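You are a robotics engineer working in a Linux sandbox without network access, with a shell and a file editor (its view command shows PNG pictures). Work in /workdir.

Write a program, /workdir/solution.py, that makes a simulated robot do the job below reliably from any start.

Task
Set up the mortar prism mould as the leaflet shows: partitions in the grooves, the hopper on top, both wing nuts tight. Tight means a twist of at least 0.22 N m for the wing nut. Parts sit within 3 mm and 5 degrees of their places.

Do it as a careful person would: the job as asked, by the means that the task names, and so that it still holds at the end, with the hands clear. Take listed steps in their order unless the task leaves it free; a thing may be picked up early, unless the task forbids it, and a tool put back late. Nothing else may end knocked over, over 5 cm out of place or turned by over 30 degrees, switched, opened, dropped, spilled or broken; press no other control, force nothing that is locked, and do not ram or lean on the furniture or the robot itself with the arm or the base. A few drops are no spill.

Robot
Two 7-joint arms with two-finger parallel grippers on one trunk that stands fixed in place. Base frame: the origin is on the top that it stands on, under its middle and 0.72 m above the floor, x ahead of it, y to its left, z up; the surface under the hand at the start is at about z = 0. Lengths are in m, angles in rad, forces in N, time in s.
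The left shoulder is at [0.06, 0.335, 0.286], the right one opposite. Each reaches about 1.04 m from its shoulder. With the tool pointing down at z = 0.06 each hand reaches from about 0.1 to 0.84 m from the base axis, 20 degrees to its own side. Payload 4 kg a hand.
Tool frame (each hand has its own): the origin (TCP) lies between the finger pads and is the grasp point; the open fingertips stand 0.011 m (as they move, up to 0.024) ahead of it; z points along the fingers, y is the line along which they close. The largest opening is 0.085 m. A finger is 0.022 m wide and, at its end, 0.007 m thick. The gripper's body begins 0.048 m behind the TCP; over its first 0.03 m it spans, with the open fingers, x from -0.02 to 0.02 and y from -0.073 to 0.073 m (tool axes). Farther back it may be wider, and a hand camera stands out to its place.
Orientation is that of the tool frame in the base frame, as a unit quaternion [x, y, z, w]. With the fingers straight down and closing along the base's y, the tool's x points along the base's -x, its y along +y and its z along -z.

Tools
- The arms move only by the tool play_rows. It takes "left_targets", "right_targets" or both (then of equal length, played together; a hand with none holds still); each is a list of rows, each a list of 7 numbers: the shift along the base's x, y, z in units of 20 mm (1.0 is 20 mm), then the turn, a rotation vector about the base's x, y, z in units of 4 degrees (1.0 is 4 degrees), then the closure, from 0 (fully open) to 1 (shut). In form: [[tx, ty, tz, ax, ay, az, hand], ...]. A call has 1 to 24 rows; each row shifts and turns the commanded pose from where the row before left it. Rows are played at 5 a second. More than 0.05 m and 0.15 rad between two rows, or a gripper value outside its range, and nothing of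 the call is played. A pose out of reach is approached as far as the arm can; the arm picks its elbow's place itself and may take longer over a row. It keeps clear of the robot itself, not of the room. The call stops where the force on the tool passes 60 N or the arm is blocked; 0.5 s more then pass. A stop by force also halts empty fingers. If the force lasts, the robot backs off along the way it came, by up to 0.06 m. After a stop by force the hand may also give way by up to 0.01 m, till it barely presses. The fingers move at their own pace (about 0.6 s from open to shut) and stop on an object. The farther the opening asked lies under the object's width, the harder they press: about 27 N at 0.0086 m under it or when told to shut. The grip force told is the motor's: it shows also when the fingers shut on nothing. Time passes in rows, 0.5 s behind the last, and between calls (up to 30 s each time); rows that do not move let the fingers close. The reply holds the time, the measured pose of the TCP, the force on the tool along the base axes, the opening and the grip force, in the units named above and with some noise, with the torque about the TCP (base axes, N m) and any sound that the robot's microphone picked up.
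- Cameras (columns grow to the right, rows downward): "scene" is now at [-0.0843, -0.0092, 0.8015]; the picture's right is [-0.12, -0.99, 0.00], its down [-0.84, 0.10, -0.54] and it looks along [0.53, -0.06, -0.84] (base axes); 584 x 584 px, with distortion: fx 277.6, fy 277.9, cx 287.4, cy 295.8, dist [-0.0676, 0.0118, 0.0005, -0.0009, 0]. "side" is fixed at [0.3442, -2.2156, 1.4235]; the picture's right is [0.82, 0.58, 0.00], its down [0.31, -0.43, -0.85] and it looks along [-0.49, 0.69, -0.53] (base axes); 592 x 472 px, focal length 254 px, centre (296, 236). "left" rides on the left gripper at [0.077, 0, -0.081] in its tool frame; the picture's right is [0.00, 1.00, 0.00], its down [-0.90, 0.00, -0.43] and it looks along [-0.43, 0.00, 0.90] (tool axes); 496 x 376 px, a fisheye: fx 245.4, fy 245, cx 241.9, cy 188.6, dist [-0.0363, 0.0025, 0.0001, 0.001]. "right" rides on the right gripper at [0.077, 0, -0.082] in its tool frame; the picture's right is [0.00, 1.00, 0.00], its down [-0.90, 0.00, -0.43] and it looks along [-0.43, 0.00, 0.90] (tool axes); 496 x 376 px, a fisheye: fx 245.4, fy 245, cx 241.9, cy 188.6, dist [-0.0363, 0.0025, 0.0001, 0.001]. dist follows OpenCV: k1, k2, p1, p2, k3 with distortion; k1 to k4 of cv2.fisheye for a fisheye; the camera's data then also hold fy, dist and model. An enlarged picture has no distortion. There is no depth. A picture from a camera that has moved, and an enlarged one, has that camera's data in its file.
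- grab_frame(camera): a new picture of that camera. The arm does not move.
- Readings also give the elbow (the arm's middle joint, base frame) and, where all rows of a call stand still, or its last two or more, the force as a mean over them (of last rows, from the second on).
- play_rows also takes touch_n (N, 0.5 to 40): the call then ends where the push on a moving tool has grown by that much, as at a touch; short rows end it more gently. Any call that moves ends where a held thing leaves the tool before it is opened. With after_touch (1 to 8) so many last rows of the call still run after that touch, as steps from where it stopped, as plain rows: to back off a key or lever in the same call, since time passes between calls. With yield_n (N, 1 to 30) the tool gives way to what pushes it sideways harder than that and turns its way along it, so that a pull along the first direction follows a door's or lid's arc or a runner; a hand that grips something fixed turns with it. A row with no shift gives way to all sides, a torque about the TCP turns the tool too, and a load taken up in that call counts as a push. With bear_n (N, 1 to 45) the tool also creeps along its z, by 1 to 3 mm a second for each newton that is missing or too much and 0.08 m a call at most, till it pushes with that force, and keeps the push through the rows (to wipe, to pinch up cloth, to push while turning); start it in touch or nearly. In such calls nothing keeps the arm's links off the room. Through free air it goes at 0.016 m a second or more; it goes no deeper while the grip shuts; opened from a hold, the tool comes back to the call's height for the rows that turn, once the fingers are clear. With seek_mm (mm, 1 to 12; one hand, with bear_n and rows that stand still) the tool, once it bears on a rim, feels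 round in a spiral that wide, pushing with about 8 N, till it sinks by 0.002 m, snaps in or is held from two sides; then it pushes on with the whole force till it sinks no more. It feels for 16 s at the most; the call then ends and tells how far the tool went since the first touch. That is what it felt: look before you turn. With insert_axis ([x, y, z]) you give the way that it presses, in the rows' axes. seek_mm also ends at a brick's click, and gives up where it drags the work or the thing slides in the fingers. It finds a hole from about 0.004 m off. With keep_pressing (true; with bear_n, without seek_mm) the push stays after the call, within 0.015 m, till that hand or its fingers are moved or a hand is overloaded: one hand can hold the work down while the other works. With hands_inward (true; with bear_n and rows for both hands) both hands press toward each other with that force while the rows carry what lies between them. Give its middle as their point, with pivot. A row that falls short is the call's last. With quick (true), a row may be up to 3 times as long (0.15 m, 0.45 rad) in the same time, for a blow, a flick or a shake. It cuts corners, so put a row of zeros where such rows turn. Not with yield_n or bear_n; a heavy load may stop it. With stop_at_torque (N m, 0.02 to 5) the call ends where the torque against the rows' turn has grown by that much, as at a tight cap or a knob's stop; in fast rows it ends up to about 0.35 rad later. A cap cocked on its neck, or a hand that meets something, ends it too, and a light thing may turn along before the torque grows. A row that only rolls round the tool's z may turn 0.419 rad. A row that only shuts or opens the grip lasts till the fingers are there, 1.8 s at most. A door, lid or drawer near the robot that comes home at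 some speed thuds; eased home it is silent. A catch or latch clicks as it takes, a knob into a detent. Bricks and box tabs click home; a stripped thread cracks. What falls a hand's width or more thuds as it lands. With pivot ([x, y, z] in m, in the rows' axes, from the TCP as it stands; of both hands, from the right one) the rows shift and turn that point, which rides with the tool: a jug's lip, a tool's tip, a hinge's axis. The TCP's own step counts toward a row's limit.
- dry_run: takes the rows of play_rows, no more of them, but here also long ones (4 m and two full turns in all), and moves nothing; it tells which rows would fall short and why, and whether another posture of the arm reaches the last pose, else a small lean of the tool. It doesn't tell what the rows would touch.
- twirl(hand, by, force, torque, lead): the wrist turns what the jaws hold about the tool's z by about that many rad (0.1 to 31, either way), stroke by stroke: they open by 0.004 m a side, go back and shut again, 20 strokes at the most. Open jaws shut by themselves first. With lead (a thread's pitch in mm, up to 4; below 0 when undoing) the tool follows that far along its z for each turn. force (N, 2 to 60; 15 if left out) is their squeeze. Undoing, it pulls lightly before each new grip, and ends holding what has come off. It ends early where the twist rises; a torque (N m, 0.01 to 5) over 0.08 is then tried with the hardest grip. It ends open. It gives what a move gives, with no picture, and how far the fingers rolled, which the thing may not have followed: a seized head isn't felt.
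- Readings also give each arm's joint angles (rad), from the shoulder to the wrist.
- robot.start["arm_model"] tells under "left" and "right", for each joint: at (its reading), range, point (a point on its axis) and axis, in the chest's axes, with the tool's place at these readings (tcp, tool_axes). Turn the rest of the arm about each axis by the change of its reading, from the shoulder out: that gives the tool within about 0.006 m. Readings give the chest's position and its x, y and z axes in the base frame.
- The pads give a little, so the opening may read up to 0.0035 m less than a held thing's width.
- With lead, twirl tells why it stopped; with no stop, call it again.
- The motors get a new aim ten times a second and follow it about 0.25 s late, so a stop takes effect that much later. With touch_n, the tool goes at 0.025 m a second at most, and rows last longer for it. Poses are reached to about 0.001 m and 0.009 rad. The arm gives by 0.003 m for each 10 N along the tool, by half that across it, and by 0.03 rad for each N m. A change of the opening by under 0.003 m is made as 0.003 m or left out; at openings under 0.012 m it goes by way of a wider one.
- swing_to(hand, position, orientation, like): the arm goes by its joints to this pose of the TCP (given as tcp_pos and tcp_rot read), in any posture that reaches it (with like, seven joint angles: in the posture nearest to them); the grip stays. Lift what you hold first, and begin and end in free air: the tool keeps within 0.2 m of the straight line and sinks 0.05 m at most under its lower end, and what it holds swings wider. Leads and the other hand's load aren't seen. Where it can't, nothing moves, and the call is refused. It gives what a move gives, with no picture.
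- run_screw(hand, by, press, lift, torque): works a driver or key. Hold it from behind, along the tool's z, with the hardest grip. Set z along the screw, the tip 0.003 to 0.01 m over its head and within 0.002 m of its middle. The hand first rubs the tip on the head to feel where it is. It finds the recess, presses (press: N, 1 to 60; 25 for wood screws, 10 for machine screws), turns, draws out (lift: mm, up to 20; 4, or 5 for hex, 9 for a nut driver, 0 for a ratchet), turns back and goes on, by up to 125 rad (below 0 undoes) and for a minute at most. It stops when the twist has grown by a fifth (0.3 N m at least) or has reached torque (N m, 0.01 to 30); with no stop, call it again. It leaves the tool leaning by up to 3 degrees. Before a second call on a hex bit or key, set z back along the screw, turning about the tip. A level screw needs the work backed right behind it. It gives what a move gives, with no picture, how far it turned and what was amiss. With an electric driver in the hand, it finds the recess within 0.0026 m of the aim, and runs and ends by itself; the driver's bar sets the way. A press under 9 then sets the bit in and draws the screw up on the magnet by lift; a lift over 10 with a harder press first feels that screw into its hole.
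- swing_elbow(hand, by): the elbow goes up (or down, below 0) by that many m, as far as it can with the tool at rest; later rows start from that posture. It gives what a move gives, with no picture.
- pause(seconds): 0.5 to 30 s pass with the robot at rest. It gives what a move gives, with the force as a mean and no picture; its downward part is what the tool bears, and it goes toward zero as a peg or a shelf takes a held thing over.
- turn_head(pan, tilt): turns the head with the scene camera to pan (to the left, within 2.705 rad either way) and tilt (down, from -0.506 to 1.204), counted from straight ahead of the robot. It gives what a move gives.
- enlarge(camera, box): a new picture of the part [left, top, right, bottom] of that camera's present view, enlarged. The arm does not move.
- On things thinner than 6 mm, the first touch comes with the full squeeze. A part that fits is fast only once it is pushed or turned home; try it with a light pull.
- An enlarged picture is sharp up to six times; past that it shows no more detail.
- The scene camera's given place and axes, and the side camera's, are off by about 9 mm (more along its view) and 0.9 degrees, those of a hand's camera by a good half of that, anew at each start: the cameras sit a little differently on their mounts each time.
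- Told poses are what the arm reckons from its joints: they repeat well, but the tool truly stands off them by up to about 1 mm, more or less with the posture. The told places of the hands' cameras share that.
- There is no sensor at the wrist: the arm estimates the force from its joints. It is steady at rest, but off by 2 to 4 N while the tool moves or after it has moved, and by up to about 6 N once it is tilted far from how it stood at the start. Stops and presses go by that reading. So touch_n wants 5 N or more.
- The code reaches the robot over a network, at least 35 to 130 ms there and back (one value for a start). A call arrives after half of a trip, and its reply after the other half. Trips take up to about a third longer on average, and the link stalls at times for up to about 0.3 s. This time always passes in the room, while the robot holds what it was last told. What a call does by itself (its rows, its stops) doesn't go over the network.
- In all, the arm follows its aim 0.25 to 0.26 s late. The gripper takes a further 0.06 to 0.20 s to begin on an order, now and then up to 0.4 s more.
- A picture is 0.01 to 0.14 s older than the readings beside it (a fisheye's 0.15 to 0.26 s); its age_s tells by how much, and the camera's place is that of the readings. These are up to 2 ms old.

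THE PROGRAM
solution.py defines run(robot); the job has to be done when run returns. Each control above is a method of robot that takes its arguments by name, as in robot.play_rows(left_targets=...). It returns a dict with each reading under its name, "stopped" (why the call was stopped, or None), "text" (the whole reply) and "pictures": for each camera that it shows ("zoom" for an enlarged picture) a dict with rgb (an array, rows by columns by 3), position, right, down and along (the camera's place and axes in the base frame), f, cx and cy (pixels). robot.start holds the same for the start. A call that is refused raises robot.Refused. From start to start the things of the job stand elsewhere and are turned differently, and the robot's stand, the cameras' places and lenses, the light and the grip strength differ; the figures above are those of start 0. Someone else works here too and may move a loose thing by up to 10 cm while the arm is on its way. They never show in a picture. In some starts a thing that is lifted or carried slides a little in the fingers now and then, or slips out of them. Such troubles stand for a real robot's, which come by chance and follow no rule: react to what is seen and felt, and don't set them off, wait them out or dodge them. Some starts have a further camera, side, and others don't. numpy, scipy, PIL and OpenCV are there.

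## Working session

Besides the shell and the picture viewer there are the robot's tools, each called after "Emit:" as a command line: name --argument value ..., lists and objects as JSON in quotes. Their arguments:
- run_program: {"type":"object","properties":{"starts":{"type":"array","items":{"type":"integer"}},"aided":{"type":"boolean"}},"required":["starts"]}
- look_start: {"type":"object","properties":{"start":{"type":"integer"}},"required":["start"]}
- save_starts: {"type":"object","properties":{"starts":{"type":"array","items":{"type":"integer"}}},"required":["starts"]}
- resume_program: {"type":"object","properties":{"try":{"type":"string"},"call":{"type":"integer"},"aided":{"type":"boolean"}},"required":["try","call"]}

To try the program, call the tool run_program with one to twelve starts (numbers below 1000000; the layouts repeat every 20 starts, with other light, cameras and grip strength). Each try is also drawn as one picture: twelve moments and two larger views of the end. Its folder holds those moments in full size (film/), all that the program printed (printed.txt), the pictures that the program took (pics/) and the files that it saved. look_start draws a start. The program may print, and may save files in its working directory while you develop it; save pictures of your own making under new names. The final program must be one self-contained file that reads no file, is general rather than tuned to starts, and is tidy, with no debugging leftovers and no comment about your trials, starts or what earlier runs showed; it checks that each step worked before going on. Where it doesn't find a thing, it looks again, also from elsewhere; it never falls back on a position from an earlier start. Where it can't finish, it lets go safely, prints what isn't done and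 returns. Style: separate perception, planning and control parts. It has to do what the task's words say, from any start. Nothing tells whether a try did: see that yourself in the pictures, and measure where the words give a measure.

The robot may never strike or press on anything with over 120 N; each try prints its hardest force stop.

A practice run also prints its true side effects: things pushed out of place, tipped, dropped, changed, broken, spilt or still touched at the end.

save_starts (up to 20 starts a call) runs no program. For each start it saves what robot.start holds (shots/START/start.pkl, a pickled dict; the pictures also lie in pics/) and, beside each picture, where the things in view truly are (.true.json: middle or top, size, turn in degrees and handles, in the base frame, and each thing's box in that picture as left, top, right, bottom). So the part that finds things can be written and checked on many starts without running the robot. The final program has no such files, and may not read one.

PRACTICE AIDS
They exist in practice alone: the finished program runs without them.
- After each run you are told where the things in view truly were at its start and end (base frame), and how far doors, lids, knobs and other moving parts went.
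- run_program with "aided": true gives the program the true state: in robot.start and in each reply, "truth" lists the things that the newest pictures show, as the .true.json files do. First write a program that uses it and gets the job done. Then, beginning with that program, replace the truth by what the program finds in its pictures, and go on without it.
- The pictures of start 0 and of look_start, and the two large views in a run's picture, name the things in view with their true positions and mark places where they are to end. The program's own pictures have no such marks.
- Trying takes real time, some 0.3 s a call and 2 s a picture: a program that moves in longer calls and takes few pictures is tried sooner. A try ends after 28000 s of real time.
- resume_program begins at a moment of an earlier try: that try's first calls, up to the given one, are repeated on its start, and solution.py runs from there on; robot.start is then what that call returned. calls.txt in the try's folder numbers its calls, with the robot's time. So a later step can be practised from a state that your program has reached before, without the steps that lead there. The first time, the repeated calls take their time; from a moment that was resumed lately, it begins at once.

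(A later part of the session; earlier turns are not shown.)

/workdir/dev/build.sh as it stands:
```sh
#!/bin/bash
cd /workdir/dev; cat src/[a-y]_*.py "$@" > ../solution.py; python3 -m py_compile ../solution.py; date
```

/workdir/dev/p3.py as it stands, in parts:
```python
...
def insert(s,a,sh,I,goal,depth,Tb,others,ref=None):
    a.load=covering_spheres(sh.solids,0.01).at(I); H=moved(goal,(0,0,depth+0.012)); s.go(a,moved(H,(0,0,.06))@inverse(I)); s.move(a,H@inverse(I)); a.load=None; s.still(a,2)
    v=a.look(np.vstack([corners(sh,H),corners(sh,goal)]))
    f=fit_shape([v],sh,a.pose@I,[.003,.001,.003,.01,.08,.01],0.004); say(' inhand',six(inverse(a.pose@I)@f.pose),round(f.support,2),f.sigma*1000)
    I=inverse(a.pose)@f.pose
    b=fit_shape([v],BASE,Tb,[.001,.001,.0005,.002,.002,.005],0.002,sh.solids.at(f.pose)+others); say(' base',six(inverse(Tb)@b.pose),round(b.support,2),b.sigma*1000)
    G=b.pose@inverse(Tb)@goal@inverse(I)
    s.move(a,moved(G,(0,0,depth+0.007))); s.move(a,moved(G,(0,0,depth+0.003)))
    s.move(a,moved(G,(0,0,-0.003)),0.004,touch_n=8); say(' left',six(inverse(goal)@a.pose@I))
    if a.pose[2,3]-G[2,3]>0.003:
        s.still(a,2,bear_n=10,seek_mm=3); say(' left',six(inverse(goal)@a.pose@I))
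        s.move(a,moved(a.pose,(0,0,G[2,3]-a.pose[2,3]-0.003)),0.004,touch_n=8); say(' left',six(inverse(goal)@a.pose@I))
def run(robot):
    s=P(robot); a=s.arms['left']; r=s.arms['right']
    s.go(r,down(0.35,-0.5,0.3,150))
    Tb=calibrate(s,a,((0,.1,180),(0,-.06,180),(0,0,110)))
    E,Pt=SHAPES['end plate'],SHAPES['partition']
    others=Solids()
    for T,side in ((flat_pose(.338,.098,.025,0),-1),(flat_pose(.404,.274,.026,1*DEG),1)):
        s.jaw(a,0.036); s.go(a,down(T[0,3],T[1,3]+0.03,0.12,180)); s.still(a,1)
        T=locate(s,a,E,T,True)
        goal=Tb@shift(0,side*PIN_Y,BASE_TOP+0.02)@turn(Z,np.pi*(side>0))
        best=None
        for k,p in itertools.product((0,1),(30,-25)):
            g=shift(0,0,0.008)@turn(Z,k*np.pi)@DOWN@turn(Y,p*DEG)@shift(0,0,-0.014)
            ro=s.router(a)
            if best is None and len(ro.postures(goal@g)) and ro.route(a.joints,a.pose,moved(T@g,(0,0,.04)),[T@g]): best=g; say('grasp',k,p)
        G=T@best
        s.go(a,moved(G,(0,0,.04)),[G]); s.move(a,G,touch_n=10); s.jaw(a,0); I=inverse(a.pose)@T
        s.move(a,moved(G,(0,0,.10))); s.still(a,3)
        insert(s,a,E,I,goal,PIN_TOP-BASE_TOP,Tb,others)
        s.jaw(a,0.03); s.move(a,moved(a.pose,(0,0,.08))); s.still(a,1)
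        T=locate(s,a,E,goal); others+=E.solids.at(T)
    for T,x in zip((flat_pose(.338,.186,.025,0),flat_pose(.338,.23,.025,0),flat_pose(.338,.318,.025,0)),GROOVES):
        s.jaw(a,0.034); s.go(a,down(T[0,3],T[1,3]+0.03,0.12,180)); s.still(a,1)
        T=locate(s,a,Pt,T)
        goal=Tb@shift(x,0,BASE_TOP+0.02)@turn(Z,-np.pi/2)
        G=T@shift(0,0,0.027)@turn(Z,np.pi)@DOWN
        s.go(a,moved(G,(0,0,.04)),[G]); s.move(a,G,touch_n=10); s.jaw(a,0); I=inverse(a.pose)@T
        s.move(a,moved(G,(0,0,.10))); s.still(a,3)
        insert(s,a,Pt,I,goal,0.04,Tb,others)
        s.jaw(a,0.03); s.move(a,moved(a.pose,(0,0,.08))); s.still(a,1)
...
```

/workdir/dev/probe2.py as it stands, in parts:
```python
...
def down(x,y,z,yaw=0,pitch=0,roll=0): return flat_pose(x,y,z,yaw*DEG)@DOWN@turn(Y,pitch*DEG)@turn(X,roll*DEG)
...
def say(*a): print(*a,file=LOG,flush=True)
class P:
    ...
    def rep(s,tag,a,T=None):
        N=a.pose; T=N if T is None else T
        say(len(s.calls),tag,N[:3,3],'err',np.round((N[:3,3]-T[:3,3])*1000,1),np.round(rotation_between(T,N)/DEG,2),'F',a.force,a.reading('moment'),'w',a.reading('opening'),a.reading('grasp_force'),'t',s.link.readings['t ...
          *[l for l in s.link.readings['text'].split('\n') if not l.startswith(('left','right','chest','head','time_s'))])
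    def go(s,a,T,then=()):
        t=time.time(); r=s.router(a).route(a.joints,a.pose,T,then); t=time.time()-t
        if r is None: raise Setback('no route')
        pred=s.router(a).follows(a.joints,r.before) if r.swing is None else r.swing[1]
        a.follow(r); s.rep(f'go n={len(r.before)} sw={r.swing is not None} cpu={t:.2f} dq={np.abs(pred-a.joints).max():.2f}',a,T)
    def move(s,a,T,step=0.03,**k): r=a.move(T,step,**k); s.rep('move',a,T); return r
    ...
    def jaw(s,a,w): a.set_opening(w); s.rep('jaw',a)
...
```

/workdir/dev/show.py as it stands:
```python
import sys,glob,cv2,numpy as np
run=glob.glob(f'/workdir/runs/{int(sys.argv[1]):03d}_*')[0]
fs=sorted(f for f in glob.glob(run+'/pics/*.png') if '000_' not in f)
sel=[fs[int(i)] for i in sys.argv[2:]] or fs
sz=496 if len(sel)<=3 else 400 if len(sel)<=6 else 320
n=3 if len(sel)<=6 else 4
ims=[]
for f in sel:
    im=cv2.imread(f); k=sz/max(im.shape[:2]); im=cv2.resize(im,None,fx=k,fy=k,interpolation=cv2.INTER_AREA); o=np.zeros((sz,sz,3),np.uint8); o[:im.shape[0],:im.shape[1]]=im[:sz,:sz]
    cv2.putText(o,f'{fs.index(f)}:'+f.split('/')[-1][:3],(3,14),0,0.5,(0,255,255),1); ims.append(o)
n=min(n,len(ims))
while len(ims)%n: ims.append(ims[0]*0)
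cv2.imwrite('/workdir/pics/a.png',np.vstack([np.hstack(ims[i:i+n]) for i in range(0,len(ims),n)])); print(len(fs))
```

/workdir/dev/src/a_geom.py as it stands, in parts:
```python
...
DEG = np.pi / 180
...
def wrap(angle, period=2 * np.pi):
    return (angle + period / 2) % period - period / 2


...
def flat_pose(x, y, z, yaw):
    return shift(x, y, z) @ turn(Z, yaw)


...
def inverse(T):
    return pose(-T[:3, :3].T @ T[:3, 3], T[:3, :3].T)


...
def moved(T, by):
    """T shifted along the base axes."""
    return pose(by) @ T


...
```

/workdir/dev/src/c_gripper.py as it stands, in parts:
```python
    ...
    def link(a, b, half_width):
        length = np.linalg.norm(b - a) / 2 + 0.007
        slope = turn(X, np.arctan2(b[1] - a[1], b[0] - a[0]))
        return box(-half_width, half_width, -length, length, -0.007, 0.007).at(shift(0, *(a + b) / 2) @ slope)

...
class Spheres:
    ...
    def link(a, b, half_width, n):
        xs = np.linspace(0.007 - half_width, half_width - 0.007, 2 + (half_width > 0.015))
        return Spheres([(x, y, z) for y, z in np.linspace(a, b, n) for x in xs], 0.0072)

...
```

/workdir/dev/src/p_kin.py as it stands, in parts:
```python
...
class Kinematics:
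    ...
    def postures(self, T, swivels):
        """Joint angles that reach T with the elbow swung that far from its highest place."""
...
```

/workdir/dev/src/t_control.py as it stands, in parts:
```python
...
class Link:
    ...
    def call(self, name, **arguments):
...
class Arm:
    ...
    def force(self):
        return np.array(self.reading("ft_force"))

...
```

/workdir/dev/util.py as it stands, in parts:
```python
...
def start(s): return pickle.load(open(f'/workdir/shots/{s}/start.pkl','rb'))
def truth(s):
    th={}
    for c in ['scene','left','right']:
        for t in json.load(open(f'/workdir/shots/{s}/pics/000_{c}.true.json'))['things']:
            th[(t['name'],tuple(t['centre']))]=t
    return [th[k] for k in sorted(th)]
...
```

```bash
cd /workdir; cut -c1-215 runs/015_start0/log.txt | sed 's/err.*F/F/'
```

```text
1 jaw [0.4108 0.2743 0.0457] F [ 1.7 -0.5  0.5] [-0.08, 0.39, -0.05] w 0.0316 0.1 t 68.0
2 move [0.4108 0.2741 0.0962] F [ 1.   0.  -0.8] [-0.11, 0.24, 0.01] w 0.0316 0.1 t 69.0
3 move [0.4014 0.2732 0.0901] F [1.  0.9 2.5] [-0.07, 0.06, 0.12] w 0.0316 0.0 t 70.5
4 move [0.4027 0.274  0.0494] F [ 0.3 -1.6  1.2] [0.17, -0.07, 0.12] w 0.0316 0.0 t 72.7
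5 jaw [0.4027 0.2729 0.0493] F [ 0.6 -3.5  2. ] [0.11, -0.05, 0.17] w 0.014 26.3 t 73.9
6 rows [0.4027 0.2729 0.0493] F [ 2.1 -3.7 -5.5] [0.09, -0.11, 0.16] w 0.014 27.2 t 74.7
7 rows [0.4025 0.2742 0.0493] F [  4.6 -22.6  -4.6] [0.62, 0.0, 0.18] w 0.0148 26.5 t 75.7
8 rows [0.4023 0.2718 0.05  ] F [ 2.8 16.7 -5.4] [-0.48, 0.23, -0.12] w 0.0152 26.4 t 77.1
9 rows [0.4026 0.2728 0.0507] F [ 2.7 -2.6 -2.6] [-0.02, 0.16, -0.08] w 0.014 26.8 t 78.2
   truth [([0.404, 0.274, 0.026], 91.0, 0, [0.006, 0.046])]
10 rows [0.4026 0.2728 0.0507] F [ 3.9 -3.2 -8.6] [-0.05, 0.14, -0.06] w 0.014 26.7 t 79.1
11 rows [0.4024 0.2747 0.0509] F [  4.9 -28.5  -8.8] [0.14, -0.11, 0.2] w 0.0156 26.6 t 80.3
12 rows [0.4021 0.2709 0.0523] F [ 2.1 24.5 -8.2] [-0.3, 0.4, -0.26] w 0.016 26.6 t 82.1
13 rows [0.4022 0.2728 0.0531] F [-0.2 -1.7 -5.1] [-0.05, 0.13, 0.12] w 0.014 26.5 t 83.3
   truth [([0.404, 0.274, 0.026], 91.0, 0, [0.006, 0.046])]
14 rows [0.4022 0.2728 0.0531] F [  2.8  -2.  -10.7] [-0.08, 0.14, 0.13] w 0.014 27.1 t 84.3
15 rows [0.4019 0.2758 0.0541] F [  5.4 -35.   -6.3] [0.05, 0.07, 0.24] w 0.016 27.0 t 85.7
16 rows [0.4016 0.2698 0.0555] F [-1.2 31.8 -4.2] [-0.02, 0.18, -0.18] w 0.016 26.8 t 87.9
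17 rows [0.402  0.2728 0.057 ] F [-2.3 -1.4  0.4] [-0.05, 0.14, -0.02] w 0.014 26.3 t 89.3
   truth [([0.404, 0.274, 0.026], 91.0, 0, [0.005, 0.046])]
18 rows [0.4021 0.2728 0.057 ] F [ 1.4 -2.1 -7.6] [-0.07, 0.18, 0.01] w 0.014 26.4 t 90.3
19 rows [0.4021 0.2761 0.0573] F [  5.2 -35.3  -7.7] [0.02, 0.0, 0.18] w 0.0156 27.2 t 91.7
20 rows [0.4018 0.2697 0.0581] F [-2.6 33.5 -4.4] [-0.03, 0.09, -0.12] w 0.0156 26.8 t 93.9
21 rows [0.4019 0.2727 0.0595] F [-1.2 -2.2  0.8] [0.17, 0.29, 0.07] w 0.014 26.1 t 95.3
   truth [([0.404, 0.274, 0.026], 91.0, 1, [0.005, 0.047])]
22 rows [0.4019 0.2727 0.0595] F [ 2.  -3.3 -4.8] [0.14, 0.29, 0.1] w 0.014 26.9 t 96.3
23 rows [0.4021 0.2765 0.0596] F [  4.4 -34.5  -6.8] [-0.1, -0.1, 0.24] w 0.0152 26.8 t 97.7
24 rows [0.4023 0.2695 0.0606] F [-0.7 29.7 -6.5] [0.56, 0.18, -0.21] w 0.0152 26.9 t 99.9
25 rows [0.4021 0.273  0.0618] F [ 0.2 -2.7  2. ] [-0.11, 0.15, -0.08] w 0.014 27.1 t 101.3
   truth [([0.404, 0.274, 0.026], 91.0, 1, [0.004, 0.047])]
26 rows [0.4021 0.273  0.0618] F [ 1.4 -2.1 -3.1] [-0.08, 0.13, -0.05] w 0.014 26.7 t 102.3
27 rows [0.4025 0.2767 0.062 ] F [  5.5 -34.9  -6.4] [-0.29, 0.07, 0.32] w 0.0148 26.7 t 103.7
28 rows [0.4022 0.2692 0.0632] F [-3.1 30.  -2.1] [0.42, 0.13, -0.2] w 0.0148 26.5 t 105.9
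29 rows [0.4021 0.2726 0.0644] F [-1.1 -1.9  0.3] [0.01, -0.12, -0.03] w 0.014 26.6 t 107.3
   truth [([0.404, 0.274, 0.026], 91.0, 1, [0.004, 0.048])]
30 rows [0.4022 0.2726 0.0644] F [ 0.2 -3.  -4.5] [-0.02, -0.13, 0.0] w 0.014 26.8 t 108.3
```

```bash
cd /workdir/dev && cat > p4.py <<'E'
def tr(robot):
    t=robot.grab_frame(camera='left')['truth']
    t=t['things'] if isinstance(t,dict) else t
    say('   truth',[(x['centre'],x['yaw'],x['tilt'],x['foot_top_z']) for x in t if 'grooved' in x['name'] and x['centre'][1]>0])
def run(robot):
    s=P(robot); a=s.arms['left']; a.closure=1.0
    def rows(r): 
        s.link.call('play_rows',left_targets=[list(map(float,x))+[a.closure] for x in r]); s.rep('rows',a)
    s.jaw(a,0.032); s.move(a,moved(a.pose,(0,0,.05)))
    s.move(a,down(0.484,0.2745,0.09,181)); s.move(a,down(0.484,0.2745,0.036,181),touch_n=10); s.jaw(a,0)
    rows([[0,0,.4,0,0,0]])
    for i in range(3): s.link.call('pause',seconds=15); s.rep('pause',a); tr(robot)
    rows([[0,0,-.3,0,0,0]]); s.jaw(a,0.032); s.move(a,moved(a.pose,(0,0,.05))); s.jaw(a,0)
    s.move(a,down(0.484,0.2755,0.05,181),touch_n=8); tr(robot)
    for i in range(4): rows([[0,0,-.15,0,0,0]]*2); tr(robot)
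    for i in range(2): s.link.call('pause',seconds=8); s.rep('pause',a); tr(robot)
    s.move(a,moved(a.pose,(0,0,.06))); tr(robot)
E
./build.sh probe0.py probe2.py p4.py
```

```text
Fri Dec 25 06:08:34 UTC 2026
```

Emit:
resume_program --try "010_start0" --call 40 --aided true

```text
start 0: the program ran to its end; ended at 151 s after 34 calls; force stops 0; side effects: none; picture: runs/016_start0/film.png
truly, at the start (base frame, m): partition plate middle [0.338, 0.318, 0.025], turned 0.0 degrees; partition plate middle [0.421, 0.373, 0.02], turned -10.0 degrees; partition plate middle [0.338, 0.23, 0.025], turned 0.0 degrees; partition plate middle [0.338, 0.186, 0.025], turned 0.0 degrees; grooved end plate middle [0.404, 0.274, 0.026], turned 91.0 degrees; grooved end plate middle [0.338, 0.098, 0.025], turned -90.0 degrees; filling hopper middle [0.473, -0.386, 0.014], turned -14.0 degrees; clamp sleeve middle [0.455, -0.232, 0.013], turned 68.0 degrees; clamp sleeve middle [0.456, -0.111, 0.013], turned 67.0 degrees; wing nut middle [0.477, -0.035, 0.009], turned 162.0 degrees; wing nut middle [0.502, -0.119, 0.009], turned 96.0 degrees; leaflet middle [0.64, -0.04, 0.133], turned -87.0 degrees
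truly, at the end (base frame, m): partition plate middle [0.338, 0.318, 0.025], turned 0.0 degrees; partition plate middle [0.421, 0.373, 0.02], turned -10.0 degrees; partition plate middle [0.338, 0.23, 0.025], turned 0.0 degrees; partition plate middle [0.338, 0.186, 0.025], turned 0.0 degrees; grooved end plate middle [0.405, 0.274, 0.026], turned 91.0 degrees; grooved end plate middle [0.333, -0.178, 0.032], turned -90.0 degrees; filling hopper middle [0.473, -0.386, 0.014], turned -14.0 degrees; clamp sleeve middle [0.455, -0.232, 0.013], turned 68.0 degrees; clamp sleeve middle [0.456, -0.111, 0.013], turned 67.0 degrees; wing nut middle [0.477, -0.035, 0.009], turned 162.0 degrees; wing nut middle [0.502, -0.119, 0.009], turned 96.0 degrees; steel roller middle [0.295, -0.555, 0.021], turned -90.0 degrees; steel roller middle [0.451, -0.555, 0.021], turned -90.0 degrees; steel roller middle [0.295, -0.617, 0.021], turned -90.0 degrees; steel roller middle [0.451, -0.617, 0.021], turned -90.0 degrees; steel roller middle [0.295, -0.679, 0.021], turned -90.0 degrees
```

```bash
cd /workdir; cut -c1-215 runs/016_start0/log.txt | sed 's/err.*F/F/'
```

```text
1 jaw [0.4109 0.2743 0.0457] F [ 1.5 -0.3  1. ] [-0.11, 0.25, -0.01] w 0.0316 0.1 t 67.8
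2 move [0.4108 0.2741 0.0957] F [0.4 0.3 0.9] [-0.24, 0.05, -0.05] w 0.0316 0.1 t 68.8
3 move [0.4842 0.2748 0.09  ] F [2.3 0.2 1.5] [-0.03, 0.18, 0.06] w 0.0316 0.0 t 70.2
4 move [0.4838 0.2744 0.0354] F [ 0.5 -1.6  1.4] [0.13, -0.03, 0.08] w 0.0316 0.0 t 73.0
5 jaw [0.4838 0.2741 0.0354] F [ 0.6 -2.2  2.1] [0.05, -0.04, 0.06] w 0.014 27.3 t 74.2
6 rows [0.4837 0.2738 0.036 ] F [  4.7  -1.6 -14.6] [0.06, -0.24, 0.03] w 0.014 27.1 t 75.0
7 pause [0.4835 0.2739 0.0376] F [  4.   -1.5 -12.2] [0.07, -0.24, 0.02] w 0.014 26.4 t 90.6
   truth [([0.404, 0.274, 0.026], 91.0, 1, [0.005, 0.048])]
8 pause [0.4834 0.2739 0.038 ] F [  3.7  -1.4 -11.4] [0.05, -0.2, 0.05] w 0.014 26.8 t 106.4
   truth [([0.404, 0.274, 0.027], 91.0, 1, [0.005, 0.048])]
9 pause [0.4834 0.2738 0.0381] F [  3.4  -1.6 -10.7] [0.06, -0.22, 0.04] w 0.014 26.9 t 122.1
   truth [([0.404, 0.274, 0.027], 91.0, 1, [0.005, 0.049])]
10 rows [0.4834 0.2738 0.0381] F [ 0.4 -1.5  1.2] [0.11, -0.1, 0.0] w 0.014 26.7 t 123.1
11 jaw [0.4834 0.2737 0.0381] F [ 0.6 -1.2  2.1] [0.06, -0.03, 0.08] w 0.032 0.1 t 124.1
12 move [0.4834 0.2745 0.088 ] F [ 1.5 -0.1  0.8] [0.05, 0.01, 0.15] w 0.032 0.0 t 125.2
13 jaw [0.4835 0.2745 0.0877] F [1.5 0.  1. ] [0.04, 0.02, 0.16] w 0.0 21.5 t 126.2
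14 move [0.4846 0.2754 0.0724] F [ 1.4 -0.6  1.3] [0.04, 0.1, 0.11] w 0.0 22.2 t 127.9 stopped in row 2 (left hand): the force on the tool changed by as much as was asked; th
   truth [([0.404, 0.274, 0.027], 91.0, 1, [0.005, 0.048])]
15 rows [0.4846 0.2748 0.0718] F [ 1.1 -0.3 12.4] [-0.05, 0.17, 0.1] w 0.0 16.8 t 129.0
   truth [([0.404, 0.274, 0.027], 91.0, 0, [0.006, 0.047])]
16 rows [0.4854 0.2749 0.0702] F [-0.5 -0.4 21. ] [-0.05, 0.39, 0.09] w 0.0 16.5 t 130.2
   truth [([0.404, 0.274, 0.026], 91.0, 0, [0.006, 0.047])]
17 rows [0.4861 0.2748 0.0685] F [-0.6 -0.7 30.7] [-0.05, 0.53, 0.1] w 0.0 17.6 t 131.3
   truth [([0.404, 0.274, 0.026], 91.0, 2, [0.003, 0.049])]
18 rows [0.487  0.2751 0.0658] F [-0.4 -0.9 36.5] [-0.05, 0.58, 0.05] w 0.0 17.5 t 132.4
   truth [([0.405, 0.274, 0.025], 91.0, 3, [0.0, 0.051])]
19 pause [0.4872 0.275  0.0653] F [-0.1  0.4 36.3] [-0.03, 0.6, 0.05] w 0.0 17.0 t 141.2
   truth [([0.405, 0.274, 0.025], 91.0, 4, [0.0, 0.051])]
20 pause [0.4872 0.275  0.0653] F [-0.1  0.3 36.2] [-0.03, 0.59, 0.05] w 0.0 16.8 t 149.9
   truth [([0.405, 0.274, 0.025], 91.0, 4, [0.0, 0.051])]
21 move [0.4846 0.2746 0.1083] F [ 3.  -0.5  1.1] [0.01, 0.36, 0.02] w 0.0 21.4 t 151.1
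   truth [([0.405, 0.274, 0.026], 91.0, 3, [0.0, 0.051])]
```

Emit:
save_starts --starts '[20,31,40]'

```text
shots/20: start.pkl, pics/000_scene.true.json, pics/000_right.true.json, pics/000_left.true.json
shots/31: start.pkl, pics/000_scene.true.json, pics/000_right.true.json, pics/000_left.true.json, pics/000_side.true.json
shots/40: start.pkl, pics/000_scene.true.json, pics/000_right.true.json, pics/000_left.true.json, pics/000_side.true.json
```

```bash
cd /workdir/dev && python3 - <<'E'
exec(open('/workdir/dev/dv.py').read())
for s in (0,20,40,11,31):
    T=[t for t in truth(s) if 'plate' in t['name']]
    print(s,' '.join(f"{t['name'][0]}({t['centre'][0]*1000:.0f},{t['centre'][1]*1000:.0f},{t['centre'][2]*1000:.0f},{wrap(t['yaw']+90*(t['name'][0]=='g'),180):.0f},{t['tilt']})" for t in sorted(T,key=lambda t:t['centre'][1])), start(s)['left_tcp_pos'], list(start(s)['pictures']), start(s).get('head pan, tilt'))
E
```

```text
0 g(338,98,25,0,0) p(338,186,25,0,0) p(338,230,25,0,0) g(404,274,26,1,0) p(338,318,25,0,0) p(421,373,20,-10,0) [0.395, 0.2348, 0.3309] ['scene', 'right', 'left', 'side'] [-0.12, 1.005]
20 g(338,98,25,0,0) p(338,186,25,0,0) p(338,230,25,0,0) g(404,274,26,1,0) p(338,318,25,0,0) p(421,373,20,-10,0) [0.4066, 0.2152, 0.2818] ['scene', 'right', 'left'] [-0.086, 1.026]
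40 g(338,98,25,0,0) p(338,186,25,0,0) p(338,230,25,0,0) g(404,274,26,1,0) p(338,318,25,0,0) p(421,373,20,-10,0) [0.4307, 0.1618, 0.3617] ['scene', 'right', 'left', 'side'] [-0.108, 0.962]
11 g(338,298,25,0,0) p(338,386,25,0,0) g(242,430,26,0,0) p(483,447,20,60,0) p(301,565,20,0,0) p(351,623,20,12,0) [0.3449, 0.5244, 0.3877] ['scene', 'right', 'left', 'side'] [0.307, 1.154]
31 g(338,298,25,0,0) p(338,386,25,0,0) g(242,430,26,0,0) p(483,447,20,60,0) p(301,565,20,0,0) p(351,623,20,12,0) [0.3679, 0.5079, 0.3287] ['scene', 'right', 'left', 'side'] [0.279, 1.087]
```

```bash
cd /workdir/dev && cat > p4.py <<'E'
def tr(robot):
    t=robot.grab_frame(camera='left')['truth']
    t=t['things'] if isinstance(t,dict) else t
    say('   truth',[(x['centre'],x['yaw'],x['tilt'],x['foot_top_z']) for x in t if 'grooved' in x['name'] and x['centre'][1]>0])
def run(robot):
    s=P(robot); a=s.arms['left']; a.closure=1.0
    def rows(r): 
        s.link.call('play_rows',left_targets=[list(map(float,x))+[a.closure] for x in r])
    s.jaw(a,0.032); s.move(a,moved(a.pose,(0,0,.05)))
    s.move(a,down(0.486,0.2745,0.09,181)); s.move(a,down(0.486,0.2745,0.034,181),touch_n=10); s.jaw(a,0)
    f0=a.force[2]
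    for i in range(14):
        rows([[0,0,np.clip((18+a.force[2]-f0)/2.1/20,0,.4),0,0,0]])
        s.link.call('pause',seconds=15); s.rep('pause',a)
        if i%2: tr(robot)
E
./build.sh probe0.py probe2.py p4.py
```

```text
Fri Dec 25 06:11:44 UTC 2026
```

Emit:
resume_program --try "010_start0" --call 40 --aided true

```text
start 0: the program ran to its end; ended at 305 s after 42 calls; force stops 0; side effects: pm end0 is still touched; picture: runs/018_start0/film.png
truly, at the start (base frame, m): partition plate middle [0.338, 0.318, 0.025], turned 0.0 degrees; partition plate middle [0.421, 0.373, 0.02], turned -10.0 degrees; partition plate middle [0.338, 0.23, 0.025], turned 0.0 degrees; partition plate middle [0.338, 0.186, 0.025], turned 0.0 degrees; grooved end plate middle [0.404, 0.274, 0.026], turned 91.0 degrees; grooved end plate middle [0.338, 0.098, 0.025], turned -90.0 degrees; filling hopper middle [0.473, -0.386, 0.014], turned -14.0 degrees; clamp sleeve middle [0.455, -0.232, 0.013], turned 68.0 degrees; clamp sleeve middle [0.456, -0.111, 0.013], turned 67.0 degrees; wing nut middle [0.477, -0.035, 0.009], turned 162.0 degrees; wing nut middle [0.502, -0.119, 0.009], turned 96.0 degrees; leaflet middle [0.64, -0.04, 0.133], turned -87.0 degrees
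truly, at the end (base frame, m): partition plate middle [0.338, 0.318, 0.025], turned 0.0 degrees; partition plate middle [0.421, 0.373, 0.02], turned -10.0 degrees; partition plate middle [0.338, 0.23, 0.025], turned 0.0 degrees; partition plate middle [0.338, 0.186, 0.025], turned 0.0 degrees; grooved end plate middle [0.403, 0.274, 0.029], turned 91.0 degrees; grooved end plate middle [0.333, -0.178, 0.032], turned -90.0 degrees; filling hopper middle [0.473, -0.386, 0.014], turned -14.0 degrees; clamp sleeve middle [0.455, -0.232, 0.013], turned 68.0 degrees; clamp sleeve middle [0.456, -0.111, 0.013], turned 67.0 degrees; wing nut middle [0.477, -0.035, 0.009], turned 162.0 degrees; wing nut middle [0.502, -0.119, 0.009], turned 96.0 degrees; steel roller middle [0.295, -0.555, 0.021], turned -90.0 degrees; steel roller middle [0.451, -0.555, 0.021], turned -90.0 degrees; steel roller middle [0.295, -0.617, 0.021], turned -90.0 degrees; steel roller middle [0.451, -0.617, 0.021], turned -90.0 degrees; steel roller middle [0.295, -0.679, 0.021], turned -90.0 degrees
```

```bash
cd /workdir; cut -c1-215 runs/017_start0/log.txt | sed 's/err.*F/F/'
```

```text
cut: runs/017_start0/log.txt: No such file or directory
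```

```bash
cd /workdir && cut -c1-215 runs/018_start0/log.txt | sed 's/err.*F/F/'
```

```text
1 jaw [0.4109 0.2743 0.0457] F [ 1.5 -0.3  1. ] [-0.11, 0.25, -0.01] w 0.0316 0.1 t 67.8
2 move [0.4108 0.2741 0.0957] F [0.4 0.3 0.9] [-0.24, 0.05, -0.05] w 0.0316 0.1 t 68.8
3 move [0.4854 0.2748 0.09  ] F [2.1 0.3 1.4] [-0.03, 0.16, 0.07] w 0.0316 0.0 t 70.2
4 move [0.4863 0.2745 0.0341] F [ 0.2 -1.4  1.5] [0.11, -0.08, 0.09] w 0.0316 0.1 t 73.1
5 jaw [0.4862 0.2741 0.0338] F [ 0.1 -2.3  2.2] [0.0, -0.08, 0.04] w 0.014 26.3 t 74.3
7 pause [0.4859 0.2741 0.0366] F [ -0.8  -0.7 -14. ] [0.01, -0.12, -0.09] w 0.014 27.0 t 90.7
9 pause [0.4863 0.2741 0.0387] F [ -1.9  -0.6 -11.8] [0.06, 0.01, -0.11] w 0.014 26.8 t 107.2
   truth [([0.404, 0.274, 0.027], 91.0, 1, [0.005, 0.048])]
11 pause [0.4863 0.2741 0.0409] F [  1.9  -0.7 -12. ] [0.05, -0.01, -0.12] w 0.014 26.3 t 123.7
13 pause [0.4862 0.2741 0.0422] F [  2.3   0.2 -12.9] [0.0, 0.15, -0.09] w 0.014 27.0 t 140.2
   truth [([0.404, 0.274, 0.027], 91.0, 1, [0.005, 0.049])]
15 pause [0.4862 0.2741 0.0427] F [  2.9   0.1 -14.2] [0.01, 0.15, -0.11] w 0.014 27.0 t 156.8
17 pause [0.4861 0.274  0.0445] F [  2.8   0.1 -12.6] [0.03, 0.24, -0.04] w 0.014 26.8 t 173.2
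   truth [([0.403, 0.274, 0.027], 91.0, 2, [0.005, 0.05])]
19 pause [0.4862 0.2742 0.0449] F [ -0.2   0.5 -13.5] [0.02, 0.3, -0.05] w 0.014 26.6 t 189.8
21 pause [0.4862 0.2741 0.0463] F [ -0.7   0.1 -14.1] [0.09, 0.29, -0.03] w 0.014 26.8 t 206.2
   truth [([0.403, 0.274, 0.028], 91.0, 2, [0.005, 0.051])]
23 pause [0.4862 0.2741 0.048 ] F [  3.2   0.9 -12.7] [-0.14, 0.26, -0.02] w 0.014 26.8 t 222.7
25 pause [0.4861 0.2742 0.0485] F [  0.4   1.1 -14. ] [-0.11, 0.34, -0.02] w 0.014 26.5 t 239.2
   truth [([0.403, 0.274, 0.028], 91.0, 2, [0.005, 0.052])]
27 pause [0.4861 0.2743 0.0502] F [  3.    0.3 -13.4] [0.0, 0.3, -0.01] w 0.014 26.6 t 255.7
29 pause [0.4862 0.2741 0.0508] F [ -0.1   0.6 -13.4] [0.0, 0.34, -0.02] w 0.014 27.4 t 272.2
   truth [([0.403, 0.274, 0.029], 91.0, 2, [0.005, 0.053])]
31 pause [0.4861 0.274  0.0519] F [  0.    0.9 -14.2] [-0.01, 0.41, -0.01] w 0.014 26.8 t 288.8
33 pause [0.4861 0.2742 0.0525] F [  3.1   0.4 -13.4] [-0.02, 0.31, -0.01] w 0.014 26.7 t 305.2
   truth [([0.403, 0.274, 0.029], 91.0, 3, [0.005, 0.053])]
```

```bash
cd /workdir/dev && python3 - <<'E'
exec(open('/workdir/dev/dv.py').read())
for t in truth(8): print(t['name'],t['centre'],t['yaw'],t['tilt'])
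s=open('p3.py').read()
s=s.replace("flat_pose(.404,.274,.026,1*DEG)","flat_pose(.338,.142,.025,0)").replace("flat_pose(.338,.318,.025,0)","flat_pose(.337,.293,.025,1*DEG)")
s=s.replace("if best is None and len(ro.postures(goal@g))","if best is None and (goal@g)[0,0]*(T@g)[0,0]>-2 and len(ro.postures(goal@g))")
s=s.replace("s.go(a,moved(H,(0,0,.06))@inverse(I));","s.go(a,moved(H,(0,0,.07))@inverse(I));")
open('p3.py','w').write(s)
E
./build.sh probe0.py probe2.py p3.py
```

```text
clamp sleeve [0.448, -0.081, 0.013] -98.0 0
clamp sleeve [0.49, 0.18, 0.013] -31.0 0
filling hopper [0.38, -0.373, 0.014] 5.0 0
grooved end plate [0.338, 0.098, 0.025] -90.0 0
grooved end plate [0.338, 0.142, 0.025] -90.0 0
leaflet [0.647, -0.042, 0.133] -90.0 0
partition plate [0.337, 0.293, 0.025] 1.0 0
partition plate [0.338, 0.186, 0.025] 0.0 0
partition plate [0.338, 0.23, 0.025] 0.0 0
partition plate [0.381, 0.374, 0.02] 152.0 0
steel roller [0.451, -0.555, 0.021] -90.0 0
wing nut [0.46, -0.234, 0.009] -20.0 90
wing nut [0.503, 0.003, 0.009] 148.0 90
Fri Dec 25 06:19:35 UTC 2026
```

Emit:
run_program --starts '[8]'

```text
start 8: the program ran to its end; ended at 220 s after 124 calls; force stops 0; side effects: none; picture: runs/019_start8/film.png
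truly, at the start (base frame, m): partition plate middle [0.381, 0.374, 0.02], turned 152.0 degrees; partition plate middle [0.337, 0.293, 0.025], turned 1.0 degrees; partition plate middle [0.338, 0.23, 0.025], turned 0.0 degrees; partition plate middle [0.338, 0.186, 0.025], turned 0.0 degrees; grooved end plate middle [0.338, 0.142, 0.025], turned -90.0 degrees; grooved end plate middle [0.338, 0.098, 0.025], turned -90.0 degrees; filling hopper middle [0.38, -0.373, 0.014], turned 5.0 degrees; clamp sleeve middle [0.448, -0.081, 0.013], turned -98.0 degrees; clamp sleeve middle [0.49, 0.18, 0.013], turned -31.0 degrees; wing nut middle [0.503, 0.003, 0.009], turned 148.0 degrees; wing nut middle [0.46, -0.234, 0.009], turned -20.0 degrees; leaflet middle [0.647, -0.042, 0.133], turned -90.0 degrees; steel roller middle [0.451, -0.555, 0.021], turned -90.0 degrees
truly, at the end (base frame, m): partition plate middle [0.381, 0.374, 0.02], turned 152.0 degrees; partition plate middle [0.358, -0.091, 0.032], turned -90.0 degrees; partition plate middle [0.308, -0.093, 0.032], turned -90.0 degrees; partition plate middle [0.257, -0.093, 0.032], turned -90.0 degrees; grooved end plate middle [0.333, -0.004, 0.032], turned 90.0 degrees; grooved end plate middle [0.333, -0.18, 0.032], turned -90.0 degrees; filling hopper middle [0.38, -0.373, 0.014], turned 5.0 degrees; clamp sleeve middle [0.448, -0.081, 0.013], turned -98.0 degrees; clamp sleeve middle [0.49, 0.18, 0.013], turned -31.0 degrees; wing nut middle [0.503, 0.003, 0.009], turned 148.0 degrees; wing nut middle [0.46, -0.234, 0.009], turned -20.0 degrees; steel roller middle [0.295, -0.555, 0.021], turned -90.0 degrees; leaflet middle [0.647, -0.042, 0.133], turned -90.0 degrees; steel roller middle [0.451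, -0.555, 0.021], turned -90.0 degrees; steel roller middle [0.295, -0.617, 0.021], turned -90.0 degrees; steel roller middle [0.451, -0.617, 0.021], turned -90.0 degrees
```

```bash
cd /workdir; cut -c1-185 runs/*_start8/log.txt | grep -v " still \| jaw \| go " 
```

```text
cal [-1.44 -0.32  0.    0.   -0.   -0.07] 0.8439712348360293 [-2.01 -0.26  3.66  0.08 -0.16  0.13] [[0.9999931848151413, -0.002322917201997353, -0.0028695607579149562, -0.00200958054354
 locate [-1.14 -0.92 -1.93 -0.09  0.22 -0.07] 0.86 [0.099  0.0735 0.334  3.0956 3.5628 1.2333]
 locate [ 1.17  0.74 -1.46  0.15 -0.15 -0.02] 0.75 [0.1564 0.0918 0.4484 3.2667 5.9118 1.5205]
grasp 0 -25
18 move [0.3424 0.0975 0.0429] err [-0.5  0.4 -0.8] [ 0.07 -0.04 -0.04] F [0.4 1.  3. ] [-0.09, -0.05, 0.33] w 0.0356 0.0 t 33.9
20 move [0.3433 0.0966 0.1446] err [ 0.4 -0.5  0.9] [ 0.07 -0.15 -0.04] F [-1.2 -0.4 -3.8] [0.3, -0.28, 0.02] w 0.014 28.9 t 36.6
23 move [ 0.3387 -0.1794  0.0768] err [ 1.4 -0.1  0.6] [-0.23 -0.14 -0.04] F [-0.2 -0.4 -4.8] [0.09, -0.03, 0.14] w 0.014 28.9 t 41.3
 inhand [-0.97 -0.12  0.16  0.02 -0.19 -0.05] 0.9 [0.1518 0.1442 0.1201 6.375  1.6875 1.2896]
 base [-0.26 -0.12  0.2  -0.02  0.01  0.01] 0.89 [0.2399 0.1563 0.3013 1.7663 1.9472 2.0921]
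26 move [ 0.3381 -0.1793  0.0705] err [ 0.  -0.1 -0.7] [-0.08  0.14 -0.12] F [-1.  -0.8 -3.1] [0.1, -0.24, 0.11] w 0.014 29.1 t 43.3
27 move [ 0.3381 -0.1793  0.0678] err [ 0.  -0.1  0.6] [-0.08  0.02 -0.12] F [-0.7 -0.6 -2.9] [0.07, -0.17, 0.18] w 0.014 28.7 t 44.3
28 move [ 0.338  -0.1797  0.05  ] err [-0.1 -0.5  1.1] [-0.    0.02  0.21] F [-1.  -0.2 -1.8] [0.18, -0.37, 0.23] w 0.014 28.7 t 45.9
 left [-0.3  -0.6  -1.67 -0.02  0.03  0.22]
30 move [ 0.3377 -0.1793  0.1297] err [-0.8  0.5  0.1] [ 0.09 -0.22 -0.14] F [-0.7  2.3  1.5] [-0.34, -0.21, 0.1] w 0.0296 0.1 t 48.4
 locate [-0.26 -0.5  -2.12 -0.08 -0.03  0.15] 0.97 [0.1298 0.1149 0.2264 5.8087 2.4758 0.9844]
 locate [-0.96 -0.77 -2.35 -0.11  0.24 -0.08] 0.86 [0.1028 0.0753 0.3496 3.1385 3.5541 1.2763]
 locate [ 0.67  0.61 -1.77  0.11  0.38  0.03] 0.75 [0.1729 0.0983 0.4951 3.3287 7.4482 1.7001]
grasp 0 -25
40 move [0.3421 0.1416 0.0435] err [-0.9  0.3  0.2] [-0.12 -0.17  0.13] F [-1.6  0.9  5. ] [0.04, -0.6, 0.31] w 0.0356 0.1 t 70.9
42 move [0.3436 0.1413 0.1433] err [ 0.6  0.  -0. ] [-0.03 -0.06 -0.01] F [ 0.9  0.1 -4.9] [0.07, -0.05, 0.04] w 0.014 29.3 t 73.6
46 move [ 0.3263 -0.0065  0.0772] err [-0.6 -0.1 -0.1] [ 0.11 -0.24  0.04] F [ 0.6  1.  -5.6] [-0.24, 0.35, 0.09] w 0.014 29.2 t 83.5
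 inhand [ 0.91  1.2   0.39  0.02 -0.36  0.05] 0.93 [0.158  0.1391 0.1333 6.3734 1.8295 1.2208]
 base [ 0.82  0.29 -0.04  0.    0.01  0.11] 0.79 [0.2358 0.1637 0.3044 1.7828 1.95   2.1168]
49 move [ 0.3285 -0.0048  0.0712] err [ 0.2  0.1 -0.6] [-0.36  0.22 -0.12] F [ 1.8  0.7 -4.7] [-0.07, 0.43, 0.1] w 0.014 29.2 t 85.6
50 move [ 0.3282 -0.0054  0.0684] err [-0.1 -0.5  0.6] [ 0.11 -0.23 -0.13] F [ 0.1  1.5 -4.8] [-0.13, 0.32, -0.02] w 0.014 27.9 t 86.4
51 move [ 0.3283 -0.0055  0.0508] err [-0.  -0.6  1.3] [0.12 0.22 0.34] F [ 2.2  1.8 -0.3] [-0.21, 0.08, 0.24] w 0.014 29.5 t 88.0
 left [-0.57  0.24 -1.78 -0.13 -0.23  0.45]
53 move [ 0.3286 -0.0047  0.1294] err [ 1.   1.3 -0.5] [-0.2   0.11 -0.16] F [-1.   1.1  1.9] [-0.06, -0.15, 0.13] w 0.0296 0.1 t 90.5
 locate [-0.11  0.05 -2.07 -0.35  0.08  0.4 ] 0.93 [0.1585 0.1408 0.2534 7.222  2.8349 0.9769]
 locate [-0.15 -0.55 -2.28 -1.03 -0.19 -0.11] 0.91 [0.2331 0.1386 0.859  3.2104 8.5287 1.6901]
63 move [0.3376 0.1861 0.0498] err [-0.2  0.2  0.1] [-0.23  0.2   0.34] F [1.2 2.1 1.9] [-0.31, 0.07, 0.06] w 0.0335 0.0 t 104.2
65 move [0.3386 0.1857 0.1495] err [ 0.8 -0.2 -0.2] [-0.23 -0.15 -0.23] F [-1.2  0.4 -2.1] [0.06, -0.19, -0.05] w 0.01 29.1 t 107.0
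69 move [ 0.2578 -0.0918  0.1115] err [0.3 0.6 0.2] [-0.19  0.21  0.18] F [-1.6  2.1 -1.7] [-0.14, -0.23, -0.05] w 0.01 28.4 t 120.6
 inhand [ 2.3  -0.79 -4.83  0.08 -3.48 -0.06] 0.96 [ 0.2226  0.2069  0.8542  9.739  12.0701  1.4427]
 base [0. 0. 0. 0. 0. 0.] 0.0 [inf inf inf inf inf inf]
72 move [ 0.259  -0.0921  0.1107] err [ 0.6 -0.  -0.5] [-0.03 -0.1   0.11] F [-0.4  0.8 -3. ] [-0.1, -0.04, 0.02] w 0.01 28.4 t 122.6
73 move [ 0.2574 -0.0923  0.1075] err [-1.  -0.2  0.3] [-0.11 -0.18  0.11] F [-0.8  1.6 -2.5] [-0.18, -0.07, 0.08] w 0.01 29.1 t 123.5
74 move [ 0.2583 -0.092   0.0769] err [-0.1  0.1 15.7] [ 0.46  0.24 -0.2 ] F [-0.4  2.1 -3. ] [-0.24, -0.06, 0.17] w 0.01 28.4 t 126.2 stopped in row 10 (left hand): the force on the to
 left [-0.35 -0.19 12.68 -0.24  0.46 -0.2 ]
 left [ 3.49 -1.56 -6.94  0.36 -5.13 -0.13]
76 move [ 0.257  -0.0928  0.0611] err [ 0.4 -0.1 -0.1] [-0.16 -0.   -0.  ] F [-0.9  0.7 -1.7] [-0.02, -0.06, 0.05] w 0.01 28.6 t 139.9
 left [ 3.68 -1.16 -2.93  0.36 -5.3  -0.13]
78 move [ 0.2567 -0.0928  0.1412] err [-0.3  0.1  0.1] [-0.08 -0.08  0.  ] F [1.8 2.5 3.5] [-0.21, 0.33, -0.09] w 0.0296 0.0 t 142.1
 locate [-0.39 -1.26 -0.61  0.13  0.28 -0.05] 0.66 [ 0.2374  0.3906  0.6395 19.4319  7.8533  1.2911]
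 locate [ 0.12 -0.38 -0.5  -1.47 -0.09 -0.11] 0.71 [0.2401 0.1652 0.9758 3.912  8.9186 1.8758]
87 move [0.3383 0.23   0.0519] err [ 0.2 -0.3  0.4] [-0.36 -0.25 -0.11] F [-1.  -0.5  3.8] [0.06, -0.16, 0.06] w 0.0335 0.1 t 158.4
89 move [0.3382 0.2304 0.1517] err [0.1 0.1 0.2] [-0.13 -0.14  0.  ] F [-1.   0.6 -2.8] [-0.07, -0.26, -0.14] w 0.01 28.8 t 161.4
93 move [ 0.3073 -0.0936  0.1114] err [ 0.3 -0.6 -0.3] [-0.07 -0.3   0.45] F [-0.8 -0.3 -2.4] [0.09, -0.06, 0.08] w 0.01 28.5 t 173.5
 inhand [ 2.36 -1.54 -6.06  0.19 -3.15 -0.18] 0.95 [ 0.2251  0.2061  0.7937  9.7729 10.968   1.4321]
 base [0. 0. 0. 0. 0. 0.] 0.0 [inf inf inf inf inf inf]
96 move [ 0.3089 -0.0923  0.1126] err [ 0.2  0.2 -0.2] [-0.06  0.09 -0.23] F [-1.4  0.9 -2.3] [-0.11, -0.31, 0.08] w 0.01 28.3 t 175.6
97 move [ 0.3085 -0.0927  0.1089] err [-0.2 -0.2  0.1] [-0.06  0.08  0.26] F [-1.4  0.5 -1.6] [-0.03, -0.2, 0.07] w 0.01 29.3 t 176.4
98 move [ 0.3085 -0.0926  0.0982] err [-0.2 -0.1 35.4] [-0.38  0.25  0.1 ] F [-1.1  1.6 -1.9] [-0.2, -0.09, 0.13] w 0.01 28.9 t 178.1 stopped in row 5 (left hand): the force on the tool
 left [ 0.32 -0.33 32.37 -0.25 -0.38  0.1 ]
 left [ 1.49 -1.08 -6.53 -0.34  0.51 -0.22]
100 move [ 0.3081 -0.0946  0.0625] err [ 0.3 -0.3 -0.3] [-0.16 -0.16 -0.  ] F [-1.2  0.9 -1.9] [-0.11, -0.3, 0.02] w 0.01 28.4 t 189.9
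 left [ 1.88 -0.68 -3.34 -0.18  0.35 -0.22]
102 move [ 0.3076 -0.0953  0.1425] err [-0.8 -0.2 -0.2] [0. 0. 0.] F [ 0.4 -0.4  1.4] [0.12, -0.01, 0.02] w 0.0296 0.1 t 192.4
 locate [ 0.84 -0.89 -0.81  0.12  0.31  0.12] 0.59 [ 0.2243  0.391   0.6382 19.4221  8.416   1.3769]
 locate [ 0.37 -0.29 -2.25 -0.94 -0.21 -0.48] 0.96 [0.2636 0.1421 0.8626 3.1602 9.1614 1.7929]
110 move [0.3373 0.2928 0.0499] err [ 0.  -0.4  0.2] [-0.67 -0.24  0.17] F [-1.   0.9  3.7] [-0.01, -0.23, 0.24] w 0.0335 0.0 t 202.0
112 move [0.3365 0.2926 0.1498] err [-0.8 -0.6  0.1] [ 0.13 -0.01 -0.06] F [-1.5  0.7 -1.6] [-0.02, -0.12, -0.17] w 0.01 29.0 t 204.7
115 move [ 0.3567 -0.0927  0.1113] err [-0.1  0.4 -0.2] [ 0.04  0.01 -0.05] F [-0.3  0.3 -3.2] [0.07, 0.05, 0.13] w 0.01 28.7 t 210.6
 inhand [ 2.14 -1.41 -2.33  0.17  0.86 -0.12] 0.9 [ 0.226   0.2074  0.7928  9.7675 10.4935  1.5001]
 base [0. 0. 0. 0. 0. 0.] 0.0 [inf inf inf inf inf inf]
118 move [ 0.3586 -0.0905  0.1083] err [ 0.3  0.  -0.4] [-0.15 -0.08  0.32] F [ 0.1  0.1 -2.7] [0.05, 0.07, 0.09] w 0.01 29.1 t 212.6
119 move [ 0.3586 -0.0902  0.1054] err [0.3 0.3 0.7] [-0.15 -0.09 -0.17] F [-1.7  0.9 -1.9] [-0.06, -0.2, 0.13] w 0.01 28.9 t 213.5
120 move [ 0.3583 -0.091   0.0597] err [ 0.  -0.5  1. ] [ 0.25 -0.17 -0.17] F [-1.2 -0.6  0.5] [0.23, -0.04, 0.25] w 0.01 29.0 t 216.5
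 left [ 0.33  0.08 -2.06  0.17  0.25 -0.17]
122 move [ 0.3583 -0.0905  0.1389] err [-0.1 -0.3  0.3] [-0.08 -0.08 -0.08] F [ 0.  -0.4  1.8] [0.32, 0.04, -0.03] w 0.0296 0.0 t 218.8
 locate [-0.49 -0.15 -0.44 -0.01  0.22 -0.15] 0.77 [ 0.2383  0.374   0.6296 18.7353  7.7221  1.1937]
```

```bash
cd /workdir && python3 dev/show.py 19 10 11 13 14 16 17
```

```text
18
```

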